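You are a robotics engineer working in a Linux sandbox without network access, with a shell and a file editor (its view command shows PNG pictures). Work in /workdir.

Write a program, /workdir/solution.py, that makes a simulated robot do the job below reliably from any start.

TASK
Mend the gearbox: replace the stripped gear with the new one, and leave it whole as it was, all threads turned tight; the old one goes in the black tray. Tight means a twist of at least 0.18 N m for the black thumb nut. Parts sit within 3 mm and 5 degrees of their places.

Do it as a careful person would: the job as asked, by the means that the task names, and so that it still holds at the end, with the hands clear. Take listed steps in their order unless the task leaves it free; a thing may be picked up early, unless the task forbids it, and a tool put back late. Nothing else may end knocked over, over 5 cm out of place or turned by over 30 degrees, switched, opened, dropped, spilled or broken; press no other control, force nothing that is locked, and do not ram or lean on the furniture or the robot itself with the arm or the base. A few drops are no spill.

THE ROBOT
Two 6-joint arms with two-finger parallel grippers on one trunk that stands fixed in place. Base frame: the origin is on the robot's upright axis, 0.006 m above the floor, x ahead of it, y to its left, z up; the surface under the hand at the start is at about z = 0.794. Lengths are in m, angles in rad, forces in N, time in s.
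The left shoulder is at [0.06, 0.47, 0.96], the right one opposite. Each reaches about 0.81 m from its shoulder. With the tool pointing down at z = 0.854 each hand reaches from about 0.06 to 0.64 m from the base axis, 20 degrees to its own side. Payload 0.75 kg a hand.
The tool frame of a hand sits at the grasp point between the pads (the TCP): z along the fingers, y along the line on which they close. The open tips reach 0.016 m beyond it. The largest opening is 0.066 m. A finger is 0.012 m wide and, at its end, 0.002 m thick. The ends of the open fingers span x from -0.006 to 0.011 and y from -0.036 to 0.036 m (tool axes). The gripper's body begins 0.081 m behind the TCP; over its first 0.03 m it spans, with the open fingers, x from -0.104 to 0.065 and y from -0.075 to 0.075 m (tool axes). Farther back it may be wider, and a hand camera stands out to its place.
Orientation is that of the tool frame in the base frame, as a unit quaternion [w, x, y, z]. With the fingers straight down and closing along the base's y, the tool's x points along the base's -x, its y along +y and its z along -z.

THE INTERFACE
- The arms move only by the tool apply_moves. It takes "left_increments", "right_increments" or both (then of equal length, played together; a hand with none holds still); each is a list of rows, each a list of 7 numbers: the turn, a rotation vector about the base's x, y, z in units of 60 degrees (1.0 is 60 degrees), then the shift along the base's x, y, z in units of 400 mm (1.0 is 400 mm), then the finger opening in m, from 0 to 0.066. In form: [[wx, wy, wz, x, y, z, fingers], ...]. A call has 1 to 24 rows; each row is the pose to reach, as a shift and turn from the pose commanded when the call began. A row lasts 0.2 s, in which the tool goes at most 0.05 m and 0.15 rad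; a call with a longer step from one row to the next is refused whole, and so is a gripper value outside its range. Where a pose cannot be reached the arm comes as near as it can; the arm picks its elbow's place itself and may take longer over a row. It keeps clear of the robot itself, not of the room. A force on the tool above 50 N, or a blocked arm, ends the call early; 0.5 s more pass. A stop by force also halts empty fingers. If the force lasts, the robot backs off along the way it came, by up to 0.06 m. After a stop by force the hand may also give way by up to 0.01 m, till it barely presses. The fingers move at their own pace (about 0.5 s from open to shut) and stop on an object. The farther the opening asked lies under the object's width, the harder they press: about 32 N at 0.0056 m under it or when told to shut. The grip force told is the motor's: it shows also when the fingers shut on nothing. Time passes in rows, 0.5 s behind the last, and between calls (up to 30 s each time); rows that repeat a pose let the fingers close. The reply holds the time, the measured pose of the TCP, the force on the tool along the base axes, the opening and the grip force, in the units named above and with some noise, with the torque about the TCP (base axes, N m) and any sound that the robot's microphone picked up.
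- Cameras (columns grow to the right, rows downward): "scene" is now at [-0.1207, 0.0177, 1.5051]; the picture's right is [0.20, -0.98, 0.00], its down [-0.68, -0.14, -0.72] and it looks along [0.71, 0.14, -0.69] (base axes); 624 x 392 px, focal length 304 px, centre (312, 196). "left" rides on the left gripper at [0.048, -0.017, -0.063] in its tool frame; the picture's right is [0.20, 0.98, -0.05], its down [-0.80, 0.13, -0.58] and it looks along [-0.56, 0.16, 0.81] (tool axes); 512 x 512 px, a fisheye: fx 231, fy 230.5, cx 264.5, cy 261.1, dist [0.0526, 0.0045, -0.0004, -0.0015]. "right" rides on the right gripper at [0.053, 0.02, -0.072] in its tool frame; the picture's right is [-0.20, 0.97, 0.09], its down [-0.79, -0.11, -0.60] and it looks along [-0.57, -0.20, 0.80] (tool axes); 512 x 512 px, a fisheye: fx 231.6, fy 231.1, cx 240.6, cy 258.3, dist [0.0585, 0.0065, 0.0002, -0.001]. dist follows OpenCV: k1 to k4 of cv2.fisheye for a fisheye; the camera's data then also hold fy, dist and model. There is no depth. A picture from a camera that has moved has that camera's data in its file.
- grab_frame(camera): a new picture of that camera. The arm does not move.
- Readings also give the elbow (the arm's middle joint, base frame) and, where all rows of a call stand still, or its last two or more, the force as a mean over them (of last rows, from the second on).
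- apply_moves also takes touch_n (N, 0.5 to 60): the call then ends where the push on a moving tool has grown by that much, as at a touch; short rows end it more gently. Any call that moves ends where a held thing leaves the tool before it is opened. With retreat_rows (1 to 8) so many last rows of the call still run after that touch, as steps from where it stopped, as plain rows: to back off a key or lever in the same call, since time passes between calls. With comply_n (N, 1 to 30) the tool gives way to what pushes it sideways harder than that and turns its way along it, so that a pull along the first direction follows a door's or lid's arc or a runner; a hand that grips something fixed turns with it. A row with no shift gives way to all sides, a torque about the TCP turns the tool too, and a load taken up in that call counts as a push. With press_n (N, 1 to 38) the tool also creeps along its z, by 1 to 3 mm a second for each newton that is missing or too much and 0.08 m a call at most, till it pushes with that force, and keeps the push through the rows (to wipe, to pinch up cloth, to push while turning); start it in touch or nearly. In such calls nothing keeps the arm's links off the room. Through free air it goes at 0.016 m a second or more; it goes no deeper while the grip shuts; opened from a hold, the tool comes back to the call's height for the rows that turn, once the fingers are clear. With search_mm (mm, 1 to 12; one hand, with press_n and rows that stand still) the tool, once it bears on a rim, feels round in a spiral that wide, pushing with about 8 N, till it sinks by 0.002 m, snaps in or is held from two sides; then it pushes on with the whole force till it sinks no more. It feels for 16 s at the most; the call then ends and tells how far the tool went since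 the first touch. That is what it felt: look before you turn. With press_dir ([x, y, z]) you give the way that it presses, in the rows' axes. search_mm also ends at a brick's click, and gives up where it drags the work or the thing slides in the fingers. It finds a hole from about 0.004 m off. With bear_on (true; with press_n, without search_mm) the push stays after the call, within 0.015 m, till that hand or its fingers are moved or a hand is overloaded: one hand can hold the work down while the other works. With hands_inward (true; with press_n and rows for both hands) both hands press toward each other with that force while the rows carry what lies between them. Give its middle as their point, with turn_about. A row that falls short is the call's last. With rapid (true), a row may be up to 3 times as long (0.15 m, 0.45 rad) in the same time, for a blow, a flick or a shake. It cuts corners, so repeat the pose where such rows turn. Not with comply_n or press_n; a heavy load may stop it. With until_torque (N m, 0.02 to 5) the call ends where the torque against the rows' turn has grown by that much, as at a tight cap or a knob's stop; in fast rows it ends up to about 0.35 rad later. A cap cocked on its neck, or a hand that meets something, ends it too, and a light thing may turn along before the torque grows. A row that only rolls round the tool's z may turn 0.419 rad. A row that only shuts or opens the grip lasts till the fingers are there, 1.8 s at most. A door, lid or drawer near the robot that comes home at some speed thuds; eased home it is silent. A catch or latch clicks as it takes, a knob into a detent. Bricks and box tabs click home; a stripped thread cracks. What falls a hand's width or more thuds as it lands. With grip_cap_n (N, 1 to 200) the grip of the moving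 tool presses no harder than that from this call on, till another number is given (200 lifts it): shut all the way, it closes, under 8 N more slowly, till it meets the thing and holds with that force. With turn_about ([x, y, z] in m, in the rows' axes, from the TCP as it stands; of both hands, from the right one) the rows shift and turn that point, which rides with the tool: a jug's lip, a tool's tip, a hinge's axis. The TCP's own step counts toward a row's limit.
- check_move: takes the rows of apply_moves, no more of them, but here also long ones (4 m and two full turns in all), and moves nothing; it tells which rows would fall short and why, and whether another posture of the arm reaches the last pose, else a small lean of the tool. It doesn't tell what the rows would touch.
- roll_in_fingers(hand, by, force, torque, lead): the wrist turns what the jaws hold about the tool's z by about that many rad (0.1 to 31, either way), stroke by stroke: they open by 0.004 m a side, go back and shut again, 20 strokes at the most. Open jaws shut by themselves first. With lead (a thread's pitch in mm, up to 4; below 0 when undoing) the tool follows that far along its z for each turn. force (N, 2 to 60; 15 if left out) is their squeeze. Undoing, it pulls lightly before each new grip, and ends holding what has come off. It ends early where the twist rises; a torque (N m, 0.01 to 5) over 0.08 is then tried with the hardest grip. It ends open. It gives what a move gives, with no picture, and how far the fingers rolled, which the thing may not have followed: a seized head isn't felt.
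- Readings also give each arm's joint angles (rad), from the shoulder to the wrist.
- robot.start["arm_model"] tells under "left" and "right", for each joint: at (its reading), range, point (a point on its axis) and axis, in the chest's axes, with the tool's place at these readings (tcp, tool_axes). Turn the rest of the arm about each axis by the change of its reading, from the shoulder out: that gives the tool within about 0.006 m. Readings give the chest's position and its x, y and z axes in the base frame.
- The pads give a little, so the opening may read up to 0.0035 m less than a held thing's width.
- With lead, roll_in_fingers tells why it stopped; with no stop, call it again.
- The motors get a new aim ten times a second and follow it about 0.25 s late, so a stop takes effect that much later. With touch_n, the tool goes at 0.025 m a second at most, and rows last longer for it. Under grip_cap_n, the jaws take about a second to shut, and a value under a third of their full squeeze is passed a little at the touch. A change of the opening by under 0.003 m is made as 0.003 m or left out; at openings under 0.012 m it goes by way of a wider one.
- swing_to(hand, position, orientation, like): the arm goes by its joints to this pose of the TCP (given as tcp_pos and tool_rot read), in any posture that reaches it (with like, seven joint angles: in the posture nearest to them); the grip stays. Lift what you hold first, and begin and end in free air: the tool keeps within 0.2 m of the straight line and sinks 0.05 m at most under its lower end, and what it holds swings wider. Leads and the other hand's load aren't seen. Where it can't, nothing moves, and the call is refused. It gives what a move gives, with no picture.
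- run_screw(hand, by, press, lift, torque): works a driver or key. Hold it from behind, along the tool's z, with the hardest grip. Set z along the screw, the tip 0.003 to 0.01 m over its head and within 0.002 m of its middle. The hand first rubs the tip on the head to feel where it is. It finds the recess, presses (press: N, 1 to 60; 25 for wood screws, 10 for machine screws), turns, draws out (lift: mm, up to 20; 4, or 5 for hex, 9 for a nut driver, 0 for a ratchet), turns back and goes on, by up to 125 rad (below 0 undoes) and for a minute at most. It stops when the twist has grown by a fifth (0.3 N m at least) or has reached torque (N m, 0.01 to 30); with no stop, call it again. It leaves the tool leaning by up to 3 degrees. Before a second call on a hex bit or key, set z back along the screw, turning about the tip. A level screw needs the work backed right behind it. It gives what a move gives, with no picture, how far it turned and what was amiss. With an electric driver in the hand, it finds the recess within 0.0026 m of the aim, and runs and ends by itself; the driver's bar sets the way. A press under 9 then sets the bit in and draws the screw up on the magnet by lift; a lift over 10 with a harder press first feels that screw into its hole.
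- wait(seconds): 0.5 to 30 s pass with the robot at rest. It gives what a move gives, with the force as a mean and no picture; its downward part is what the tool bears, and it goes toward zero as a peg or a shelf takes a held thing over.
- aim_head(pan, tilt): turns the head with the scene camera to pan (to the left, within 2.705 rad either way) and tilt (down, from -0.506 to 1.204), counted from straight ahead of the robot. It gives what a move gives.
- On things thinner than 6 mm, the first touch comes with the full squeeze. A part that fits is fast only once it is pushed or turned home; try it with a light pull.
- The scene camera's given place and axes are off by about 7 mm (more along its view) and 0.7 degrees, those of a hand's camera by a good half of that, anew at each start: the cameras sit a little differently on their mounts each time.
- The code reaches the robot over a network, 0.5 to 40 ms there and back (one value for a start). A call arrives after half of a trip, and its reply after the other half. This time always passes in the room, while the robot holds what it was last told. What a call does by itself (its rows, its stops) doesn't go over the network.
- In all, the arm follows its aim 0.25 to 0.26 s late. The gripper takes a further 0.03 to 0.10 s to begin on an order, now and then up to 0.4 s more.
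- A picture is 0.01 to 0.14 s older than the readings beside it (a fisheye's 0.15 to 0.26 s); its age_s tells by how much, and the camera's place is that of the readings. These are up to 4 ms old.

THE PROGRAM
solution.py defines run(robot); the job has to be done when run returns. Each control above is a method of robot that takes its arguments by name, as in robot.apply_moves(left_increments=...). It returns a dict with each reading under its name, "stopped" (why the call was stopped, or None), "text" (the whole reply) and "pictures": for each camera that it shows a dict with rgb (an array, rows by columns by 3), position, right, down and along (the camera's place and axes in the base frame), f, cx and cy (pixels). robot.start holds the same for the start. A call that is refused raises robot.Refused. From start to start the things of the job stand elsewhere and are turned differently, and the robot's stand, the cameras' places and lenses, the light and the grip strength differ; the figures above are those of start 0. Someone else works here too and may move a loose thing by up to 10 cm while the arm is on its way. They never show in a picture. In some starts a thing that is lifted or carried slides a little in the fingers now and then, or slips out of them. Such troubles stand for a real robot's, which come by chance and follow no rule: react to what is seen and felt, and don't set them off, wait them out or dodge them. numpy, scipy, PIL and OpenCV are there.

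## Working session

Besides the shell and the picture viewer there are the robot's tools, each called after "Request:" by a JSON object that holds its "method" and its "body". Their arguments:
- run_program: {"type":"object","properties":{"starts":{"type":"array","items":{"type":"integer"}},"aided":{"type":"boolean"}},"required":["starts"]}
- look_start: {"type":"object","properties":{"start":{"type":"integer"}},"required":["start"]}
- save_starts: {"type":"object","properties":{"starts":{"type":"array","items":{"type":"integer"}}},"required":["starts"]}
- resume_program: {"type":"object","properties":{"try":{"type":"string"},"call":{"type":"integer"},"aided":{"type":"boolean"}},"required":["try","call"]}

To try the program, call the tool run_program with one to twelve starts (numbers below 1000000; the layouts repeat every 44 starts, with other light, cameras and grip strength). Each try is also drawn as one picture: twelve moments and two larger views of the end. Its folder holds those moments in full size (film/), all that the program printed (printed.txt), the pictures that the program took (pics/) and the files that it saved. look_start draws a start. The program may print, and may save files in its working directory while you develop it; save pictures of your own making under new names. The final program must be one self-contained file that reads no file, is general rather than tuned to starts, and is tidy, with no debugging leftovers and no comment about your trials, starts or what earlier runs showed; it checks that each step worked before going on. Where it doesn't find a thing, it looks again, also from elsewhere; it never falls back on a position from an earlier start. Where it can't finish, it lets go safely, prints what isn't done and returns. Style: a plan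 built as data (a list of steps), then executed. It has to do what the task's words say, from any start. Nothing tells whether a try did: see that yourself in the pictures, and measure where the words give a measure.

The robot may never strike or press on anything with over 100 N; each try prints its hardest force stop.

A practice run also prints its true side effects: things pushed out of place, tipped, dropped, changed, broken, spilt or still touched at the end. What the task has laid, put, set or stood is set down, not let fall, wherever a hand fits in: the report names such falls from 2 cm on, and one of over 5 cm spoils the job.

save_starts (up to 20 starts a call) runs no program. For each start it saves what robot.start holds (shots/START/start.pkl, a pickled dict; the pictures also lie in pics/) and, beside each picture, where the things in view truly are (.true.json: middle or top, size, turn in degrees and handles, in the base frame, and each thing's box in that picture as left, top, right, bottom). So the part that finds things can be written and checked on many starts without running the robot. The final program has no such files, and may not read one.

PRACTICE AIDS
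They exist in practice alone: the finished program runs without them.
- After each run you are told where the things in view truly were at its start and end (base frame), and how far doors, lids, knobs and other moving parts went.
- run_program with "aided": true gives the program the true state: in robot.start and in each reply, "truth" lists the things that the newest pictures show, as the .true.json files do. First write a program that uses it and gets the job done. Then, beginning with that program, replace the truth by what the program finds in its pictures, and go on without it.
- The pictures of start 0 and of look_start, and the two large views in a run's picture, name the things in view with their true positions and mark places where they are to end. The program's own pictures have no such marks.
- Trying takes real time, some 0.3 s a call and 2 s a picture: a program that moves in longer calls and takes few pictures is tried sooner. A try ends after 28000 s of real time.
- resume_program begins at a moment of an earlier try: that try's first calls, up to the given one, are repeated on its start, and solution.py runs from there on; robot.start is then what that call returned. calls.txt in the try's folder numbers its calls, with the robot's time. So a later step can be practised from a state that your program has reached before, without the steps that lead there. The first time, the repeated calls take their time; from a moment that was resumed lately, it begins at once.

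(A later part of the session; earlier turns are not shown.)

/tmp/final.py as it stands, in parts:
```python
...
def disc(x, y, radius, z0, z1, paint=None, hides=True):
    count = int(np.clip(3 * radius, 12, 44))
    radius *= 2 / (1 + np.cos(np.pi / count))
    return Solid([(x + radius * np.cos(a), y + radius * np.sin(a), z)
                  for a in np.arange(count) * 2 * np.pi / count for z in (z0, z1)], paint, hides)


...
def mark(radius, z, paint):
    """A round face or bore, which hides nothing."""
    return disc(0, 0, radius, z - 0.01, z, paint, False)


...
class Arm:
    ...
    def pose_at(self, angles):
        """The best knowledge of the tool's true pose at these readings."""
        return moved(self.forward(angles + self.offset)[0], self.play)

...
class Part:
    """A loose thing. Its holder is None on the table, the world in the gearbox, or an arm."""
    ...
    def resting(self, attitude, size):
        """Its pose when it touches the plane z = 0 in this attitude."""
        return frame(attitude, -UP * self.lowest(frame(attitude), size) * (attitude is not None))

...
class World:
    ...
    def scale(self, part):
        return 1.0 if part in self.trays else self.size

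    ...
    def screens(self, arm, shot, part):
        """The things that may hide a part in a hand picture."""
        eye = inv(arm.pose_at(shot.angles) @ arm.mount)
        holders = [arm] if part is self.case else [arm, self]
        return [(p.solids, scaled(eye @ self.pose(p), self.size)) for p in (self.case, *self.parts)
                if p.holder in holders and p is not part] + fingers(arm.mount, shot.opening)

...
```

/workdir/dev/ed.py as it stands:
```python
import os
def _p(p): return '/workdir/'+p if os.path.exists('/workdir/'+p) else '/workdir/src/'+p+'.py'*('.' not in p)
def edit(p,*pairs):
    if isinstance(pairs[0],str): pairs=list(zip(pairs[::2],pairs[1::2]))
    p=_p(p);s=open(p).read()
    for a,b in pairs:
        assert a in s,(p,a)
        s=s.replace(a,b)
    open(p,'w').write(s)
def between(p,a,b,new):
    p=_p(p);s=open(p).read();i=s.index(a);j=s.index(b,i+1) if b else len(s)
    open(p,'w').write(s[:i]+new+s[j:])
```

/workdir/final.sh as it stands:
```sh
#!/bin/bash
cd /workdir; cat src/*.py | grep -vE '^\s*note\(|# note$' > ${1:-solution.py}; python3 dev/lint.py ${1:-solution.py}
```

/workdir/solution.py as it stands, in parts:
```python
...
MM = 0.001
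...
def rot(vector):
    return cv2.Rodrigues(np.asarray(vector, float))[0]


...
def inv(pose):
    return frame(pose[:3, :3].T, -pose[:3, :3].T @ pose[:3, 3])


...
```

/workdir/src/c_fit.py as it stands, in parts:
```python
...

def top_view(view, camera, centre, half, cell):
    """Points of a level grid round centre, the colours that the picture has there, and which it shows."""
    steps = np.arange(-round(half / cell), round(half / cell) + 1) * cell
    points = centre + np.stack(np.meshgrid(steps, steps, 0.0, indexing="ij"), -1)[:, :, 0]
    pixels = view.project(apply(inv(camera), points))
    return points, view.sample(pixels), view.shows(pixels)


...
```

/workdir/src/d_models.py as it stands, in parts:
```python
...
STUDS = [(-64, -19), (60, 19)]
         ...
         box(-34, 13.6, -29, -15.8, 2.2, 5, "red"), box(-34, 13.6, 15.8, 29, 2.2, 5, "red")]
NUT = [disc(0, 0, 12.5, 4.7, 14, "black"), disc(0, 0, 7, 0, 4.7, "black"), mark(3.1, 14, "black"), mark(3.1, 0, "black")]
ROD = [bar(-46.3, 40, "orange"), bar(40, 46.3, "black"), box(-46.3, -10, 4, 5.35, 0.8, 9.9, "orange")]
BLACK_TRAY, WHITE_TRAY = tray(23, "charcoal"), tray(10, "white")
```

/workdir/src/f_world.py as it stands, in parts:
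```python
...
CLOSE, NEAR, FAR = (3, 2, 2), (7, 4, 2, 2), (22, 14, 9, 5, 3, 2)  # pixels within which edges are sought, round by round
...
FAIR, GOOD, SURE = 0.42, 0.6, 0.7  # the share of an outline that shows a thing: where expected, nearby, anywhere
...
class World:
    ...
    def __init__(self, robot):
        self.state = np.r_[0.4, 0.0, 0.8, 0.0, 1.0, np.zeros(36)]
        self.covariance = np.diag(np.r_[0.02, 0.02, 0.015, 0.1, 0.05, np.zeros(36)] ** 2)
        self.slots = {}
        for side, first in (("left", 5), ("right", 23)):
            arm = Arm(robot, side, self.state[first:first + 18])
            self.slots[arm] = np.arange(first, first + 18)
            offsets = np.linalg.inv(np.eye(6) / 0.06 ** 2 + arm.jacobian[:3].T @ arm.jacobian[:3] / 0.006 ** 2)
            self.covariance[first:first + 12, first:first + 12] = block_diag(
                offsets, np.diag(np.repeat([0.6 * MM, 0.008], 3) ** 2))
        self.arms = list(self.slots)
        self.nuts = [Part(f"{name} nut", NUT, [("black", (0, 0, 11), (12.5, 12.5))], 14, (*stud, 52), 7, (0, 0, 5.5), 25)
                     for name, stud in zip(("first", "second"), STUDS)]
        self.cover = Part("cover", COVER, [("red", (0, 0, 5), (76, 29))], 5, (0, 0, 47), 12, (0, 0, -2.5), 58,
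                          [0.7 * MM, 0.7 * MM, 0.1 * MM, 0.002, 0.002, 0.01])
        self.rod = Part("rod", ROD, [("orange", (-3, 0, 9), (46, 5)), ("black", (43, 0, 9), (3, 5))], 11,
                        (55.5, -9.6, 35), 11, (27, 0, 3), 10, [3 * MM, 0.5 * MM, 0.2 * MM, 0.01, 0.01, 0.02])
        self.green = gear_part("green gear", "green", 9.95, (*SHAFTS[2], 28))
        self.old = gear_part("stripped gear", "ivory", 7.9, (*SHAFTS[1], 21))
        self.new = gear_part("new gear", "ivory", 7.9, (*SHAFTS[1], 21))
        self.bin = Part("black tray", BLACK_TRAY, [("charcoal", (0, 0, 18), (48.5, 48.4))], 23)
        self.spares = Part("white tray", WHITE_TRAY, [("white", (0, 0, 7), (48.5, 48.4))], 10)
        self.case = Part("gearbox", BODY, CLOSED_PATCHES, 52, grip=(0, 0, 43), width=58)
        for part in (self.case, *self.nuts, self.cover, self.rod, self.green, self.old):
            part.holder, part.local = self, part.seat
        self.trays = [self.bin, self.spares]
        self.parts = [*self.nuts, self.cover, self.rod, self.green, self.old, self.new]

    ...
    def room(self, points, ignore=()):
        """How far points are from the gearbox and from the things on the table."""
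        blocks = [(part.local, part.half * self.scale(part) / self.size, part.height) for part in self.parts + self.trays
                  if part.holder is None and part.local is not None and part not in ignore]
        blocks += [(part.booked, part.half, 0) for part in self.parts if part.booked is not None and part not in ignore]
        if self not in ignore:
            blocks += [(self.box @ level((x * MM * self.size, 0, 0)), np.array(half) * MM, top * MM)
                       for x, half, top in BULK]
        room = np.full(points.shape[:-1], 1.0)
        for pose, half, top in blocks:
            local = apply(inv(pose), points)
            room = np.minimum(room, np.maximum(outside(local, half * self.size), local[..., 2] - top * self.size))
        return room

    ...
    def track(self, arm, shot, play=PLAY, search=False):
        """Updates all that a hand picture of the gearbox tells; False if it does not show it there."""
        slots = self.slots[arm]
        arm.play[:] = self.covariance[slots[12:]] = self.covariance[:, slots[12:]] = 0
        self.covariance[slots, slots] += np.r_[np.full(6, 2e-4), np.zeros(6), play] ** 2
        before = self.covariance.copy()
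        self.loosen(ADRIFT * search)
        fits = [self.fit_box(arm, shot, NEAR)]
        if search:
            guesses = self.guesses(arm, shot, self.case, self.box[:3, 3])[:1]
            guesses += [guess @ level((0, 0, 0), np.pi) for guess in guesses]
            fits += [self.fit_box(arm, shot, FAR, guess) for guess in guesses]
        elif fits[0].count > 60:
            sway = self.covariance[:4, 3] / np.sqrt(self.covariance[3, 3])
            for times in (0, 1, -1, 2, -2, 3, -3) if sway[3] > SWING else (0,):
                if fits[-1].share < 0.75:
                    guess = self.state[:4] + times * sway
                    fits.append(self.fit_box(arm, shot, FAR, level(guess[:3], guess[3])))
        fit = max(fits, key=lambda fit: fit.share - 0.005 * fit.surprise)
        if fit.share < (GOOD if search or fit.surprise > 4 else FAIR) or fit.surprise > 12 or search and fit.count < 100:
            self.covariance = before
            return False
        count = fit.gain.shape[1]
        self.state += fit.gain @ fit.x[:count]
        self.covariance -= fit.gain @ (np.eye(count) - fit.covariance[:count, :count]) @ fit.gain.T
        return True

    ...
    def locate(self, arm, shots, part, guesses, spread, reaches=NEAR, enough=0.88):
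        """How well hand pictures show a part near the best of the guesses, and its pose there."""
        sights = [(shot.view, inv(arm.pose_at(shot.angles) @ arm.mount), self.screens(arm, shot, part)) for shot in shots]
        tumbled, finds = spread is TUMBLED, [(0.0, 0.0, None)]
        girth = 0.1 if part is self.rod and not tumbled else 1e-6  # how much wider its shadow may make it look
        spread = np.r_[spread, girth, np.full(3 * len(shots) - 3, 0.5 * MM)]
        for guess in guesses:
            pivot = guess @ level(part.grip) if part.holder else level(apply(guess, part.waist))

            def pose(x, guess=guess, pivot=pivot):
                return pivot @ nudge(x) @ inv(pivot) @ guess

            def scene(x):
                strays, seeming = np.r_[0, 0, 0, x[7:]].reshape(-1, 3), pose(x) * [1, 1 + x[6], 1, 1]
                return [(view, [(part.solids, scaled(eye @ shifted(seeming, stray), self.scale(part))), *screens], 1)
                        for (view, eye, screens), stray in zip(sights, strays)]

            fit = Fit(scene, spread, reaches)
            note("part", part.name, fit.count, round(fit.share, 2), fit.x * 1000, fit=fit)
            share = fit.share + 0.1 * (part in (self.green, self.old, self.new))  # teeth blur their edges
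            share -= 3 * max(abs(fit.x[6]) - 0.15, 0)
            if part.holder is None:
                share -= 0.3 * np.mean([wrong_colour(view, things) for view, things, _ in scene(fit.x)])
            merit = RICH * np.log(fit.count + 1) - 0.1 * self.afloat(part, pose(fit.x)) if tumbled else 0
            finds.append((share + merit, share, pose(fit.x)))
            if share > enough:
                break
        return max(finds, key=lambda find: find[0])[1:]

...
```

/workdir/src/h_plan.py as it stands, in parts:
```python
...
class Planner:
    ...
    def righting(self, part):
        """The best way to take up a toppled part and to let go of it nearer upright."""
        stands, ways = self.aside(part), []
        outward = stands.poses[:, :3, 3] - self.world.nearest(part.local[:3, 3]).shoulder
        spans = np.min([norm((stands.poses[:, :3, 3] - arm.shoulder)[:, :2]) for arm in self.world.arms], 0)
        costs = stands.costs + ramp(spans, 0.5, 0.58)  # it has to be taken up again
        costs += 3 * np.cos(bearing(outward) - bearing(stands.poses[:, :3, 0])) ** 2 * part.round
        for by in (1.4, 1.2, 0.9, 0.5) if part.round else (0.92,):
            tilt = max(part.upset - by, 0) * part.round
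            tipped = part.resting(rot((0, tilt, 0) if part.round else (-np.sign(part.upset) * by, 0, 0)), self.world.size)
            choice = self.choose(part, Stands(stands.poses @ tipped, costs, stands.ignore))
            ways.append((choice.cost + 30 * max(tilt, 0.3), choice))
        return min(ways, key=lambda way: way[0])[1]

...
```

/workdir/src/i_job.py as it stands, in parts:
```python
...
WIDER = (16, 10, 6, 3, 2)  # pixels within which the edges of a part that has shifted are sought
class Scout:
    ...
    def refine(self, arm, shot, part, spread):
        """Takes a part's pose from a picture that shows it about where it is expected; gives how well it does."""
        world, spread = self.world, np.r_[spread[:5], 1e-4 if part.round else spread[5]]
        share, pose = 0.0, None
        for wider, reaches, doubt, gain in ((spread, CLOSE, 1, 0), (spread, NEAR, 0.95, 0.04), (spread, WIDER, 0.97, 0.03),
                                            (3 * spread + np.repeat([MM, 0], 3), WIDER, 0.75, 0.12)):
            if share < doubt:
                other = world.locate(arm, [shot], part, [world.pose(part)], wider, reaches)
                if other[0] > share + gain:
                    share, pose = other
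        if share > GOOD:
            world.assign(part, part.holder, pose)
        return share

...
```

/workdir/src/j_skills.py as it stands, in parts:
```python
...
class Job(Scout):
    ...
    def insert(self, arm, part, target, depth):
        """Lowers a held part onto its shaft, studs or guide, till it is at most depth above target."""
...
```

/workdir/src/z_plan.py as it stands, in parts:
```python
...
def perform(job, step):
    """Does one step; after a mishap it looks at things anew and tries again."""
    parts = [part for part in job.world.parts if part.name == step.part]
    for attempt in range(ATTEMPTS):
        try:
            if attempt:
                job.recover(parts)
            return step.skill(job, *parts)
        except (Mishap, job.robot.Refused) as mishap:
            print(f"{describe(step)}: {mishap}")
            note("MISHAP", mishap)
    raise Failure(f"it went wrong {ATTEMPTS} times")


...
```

```bash
cd /workdir/dev && cat > /tmp/e.py <<'EOF'
from ed import *
edit('d_models',
'''NUT = [disc(0, 0, 12.5, 4.7, 14, "black"), disc(0, 0, 7, 0, 4.7, "black"), mark(3.1, 14, "black"), mark(3.1, 0, "black")]''',
'''NUT = [disc(0, 0, 12.5, 4.7, 14, "black"), disc(0, 0, 7, 0, 4.7, "black"),
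       mark(3.1, 14, "black"), mark(3.1, 0, "black")]''')
edit('f_world',
'''        self.nuts = [Part(f"{name} nut", NUT, [("black", (0, 0, 11), (12.5, 12.5))], 14, (*stud, 52), 7, (0, 0, 5.5), 25)
                     for name, stud in zip(("first", "second"), STUDS)]''',
'''        self.nuts = [Part(name, NUT, [("black", (0, 0, 11), (12.5, 12.5))], 14, (*stud, 52), 7, (0, 0, 5.5), 25)
                     for name, stud in zip(("first nut", "second nut"), STUDS)]''',
'''        blocks = [(part.local, part.half * self.scale(part) / self.size, part.height) for part in self.parts + self.trays
                  if part.holder is None and part.local is not None and part not in ignore]''',
'''        blocks = [(part.local, part.half * self.scale(part) / self.size, part.height)
                  for part in self.parts + self.trays
                  if part.holder is None and part.local is not None and part not in ignore]''',
'''        if fit.share < (GOOD if search or fit.surprise > 4 else FAIR) or fit.surprise > 12 or search and fit.count < 100:''',
'''        least = GOOD if search or fit.surprise > 4 else FAIR
        if fit.share < least or fit.surprise > 12 or search and fit.count < 100:''',
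'''        sights = [(shot.view, inv(arm.pose_at(shot.angles) @ arm.mount), self.screens(arm, shot, part)) for shot in shots]''',
'''        sights = [(shot.view, inv(arm.pose_at(shot.angles) @ arm.mount), self.screens(arm, shot, part))
                  for shot in shots]''')
edit('h_plan',
'''            tipped = part.resting(rot((0, tilt, 0) if part.round else (-np.sign(part.upset) * by, 0, 0)), self.world.size)
''',
'''            attitude = rot((0, tilt, 0) if part.round else (-np.sign(part.upset) * by, 0, 0))
            tipped = part.resting(attitude, self.world.size)
''')
edit('i_job',
'''        for wider, reaches, doubt, gain in ((spread, CLOSE, 1, 0), (spread, NEAR, 0.95, 0.04), (spread, WIDER, 0.97, 0.03),
                                            (3 * spread + np.repeat([MM, 0], 3), WIDER, 0.75, 0.12)):
''',
'''        searches = ((spread, CLOSE, 1, 0), (spread, NEAR, 0.95, 0.04), (spread, WIDER, 0.97, 0.03),
                    (3 * spread + np.repeat([MM, 0], 3), WIDER, 0.75, 0.12))
        for wider, reaches, doubt, gain in searches:
''')
edit('c_fit', '\n\n\n\ndef top_view', '\n\n\ndef top_view')
edit('z_plan', '''        except (Mishap, job.robot.Refused) as mishap:''', '''        except (Mishap, job.robot.Refused, np.linalg.LinAlgError) as mishap:''')
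EOF
PYTHONPATH=. python3 /tmp/e.py; cd ..; head -5 src/z_plan.py | cat -A | head; tail -3 src/j_skills.py | cat -A; head -4 src/j_skills.py | cat -A
```

```text
# ---------------------------------------------------------------- the plan$
$
Step = namedtuple("Step", "words skill part", defaults=[None])$
$
PLAN = [$
                self.retrieve(part)$
                arm, shot = self.seek_box()$
$
# ---------------------------------------------------------------- the work$
$
STROKE = 2.9  # the wrist rolls this far to either side$
TIGHT = 0.18  # N m$
```

```bash
cd /workdir && printf '\n' >> src/j_skills.py && ./final.sh; awk 'length>120' solution.py | wc -l; grep -nE 'note|truth|open\(|pickle|print\(' solution.py; python3 -c "
import ast,sys
ast.parse(open('solution.py').read())
sys.path.insert(0,'.')
import solution
print(len(solution.PLAN))"; rm -rf __pycache__; cp -r src src_bak14; cp solution.py final_v1.py; diff <(cat src_bak13/*.py) <(cat src/*.py) | head -120
```

```text
2225 lines
0
2210:            print(f"{describe(step)}: {mishap}")
2220:            print(f"Stopped, because {failure}. Not done: {'; '.join(map(describe, PLAN[index:]))}.")
2225:    print("The gearbox is mended.")
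17
0a1,5
> """Replaces the stripped gear of the gearbox.
> 
> Things are found by fitting models of their edges to the pictures. The same fits calibrate the arms, whose
> readings are some millimetres off. PLAN, at the end, lists the steps; each checks its own result.
> """
339d343
< 
456c460,461
< NUT = [disc(0, 0, 12.5, 4.7, 14, "black"), disc(0, 0, 7, 0, 4.7, "black"), mark(3.1, 14, "black"), mark(3.1, 0, "black")]
---
> NUT = [disc(0, 0, 12.5, 4.7, 14, "black"), disc(0, 0, 7, 0, 4.7, "black"),
>        mark(3.1, 14, "black"), mark(3.1, 0, "black")]
843,844c848,849
<         self.nuts = [Part(f"{name} nut", NUT, [("black", (0, 0, 11), (12.5, 12.5))], 14, (*stud, 52), 7, (0, 0, 5.5), 25)
<                      for name, stud in zip(("first", "second"), STUDS)]
---
>         self.nuts = [Part(name, NUT, [("black", (0, 0, 11), (12.5, 12.5))], 14, (*stud, 52), 7, (0, 0, 5.5), 25)
>                      for name, stud in zip(("first nut", "second nut"), STUDS)]
897c902,903
<         blocks = [(part.local, part.half * self.scale(part) / self.size, part.height) for part in self.parts + self.trays
---
>         blocks = [(part.local, part.half * self.scale(part) / self.size, part.height)
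>                   for part in self.parts + self.trays
1010c1016,1017
<         if fit.share < (GOOD if search or fit.surprise > 4 else FAIR) or fit.surprise > 12 or search and fit.count < 100:
---
>         least = GOOD if search or fit.surprise > 4 else FAIR
>         if fit.share < least or fit.surprise > 12 or search and fit.count < 100:
1039c1046,1047
<         sights = [(shot.view, inv(arm.pose_at(shot.angles) @ arm.mount), self.screens(arm, shot, part)) for shot in shots]
---
>         sights = [(shot.view, inv(arm.pose_at(shot.angles) @ arm.mount), self.screens(arm, shot, part))
>                   for shot in shots]
1277c1285,1286
<             tipped = part.resting(rot((0, tilt, 0) if part.round else (-np.sign(part.upset) * by, 0, 0)), self.world.size)
---
>             attitude = rot((0, tilt, 0) if part.round else (-np.sign(part.upset) * by, 0, 0))
>             tipped = part.resting(attitude, self.world.size)
1455,1456c1464,1466
<         for wider, reaches, doubt, gain in ((spread, CLOSE, 1, 0), (spread, NEAR, 0.95, 0.04), (spread, WIDER, 0.97, 0.03),
<                                             (3 * spread + np.repeat([MM, 0], 3), WIDER, 0.75, 0.12)):
---
>         searches = ((spread, CLOSE, 1, 0), (spread, NEAR, 0.95, 0.04), (spread, WIDER, 0.97, 0.03),
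>                     (3 * spread + np.repeat([MM, 0], 3), WIDER, 0.75, 0.12))
>         for wider, reaches, doubt, gain in searches:
1871a1882,1883
>             if self.raised_by(rod) > 2.5 * MM and world.cover.holder is not world:
>                 self.insert(arm, rod, world.seat(rod), SEATED)
1881,1882c1893,1894
<         _, arm, grip, _, target = choice = self.planner.choose(case, stands)
<         note("drag", arm.side, choice.cost, rotvec(grip[:3, :3] @ DOWN), gap(target, world.box) * 1000)
---
>         _, arm, grip, _, target = self.planner.choose(case, stands)
>         note("drag", arm.side, rotvec(grip[:3, :3] @ DOWN), gap(target, world.box) * 1000)
2067c2079
<             arm.roll(arm.aim[5] - 0.05 * arm.undoing)
---
>             arm.roll(arm.aim[5] - (0.05 if arm.twist < FIRM else 0.02) * arm.undoing)
2194a2207
> 
2233c2246
<         except (Mishap, job.robot.Refused) as mishap:
---
>         except (Mishap, job.robot.Refused, np.linalg.LinAlgError) as mishap:
```

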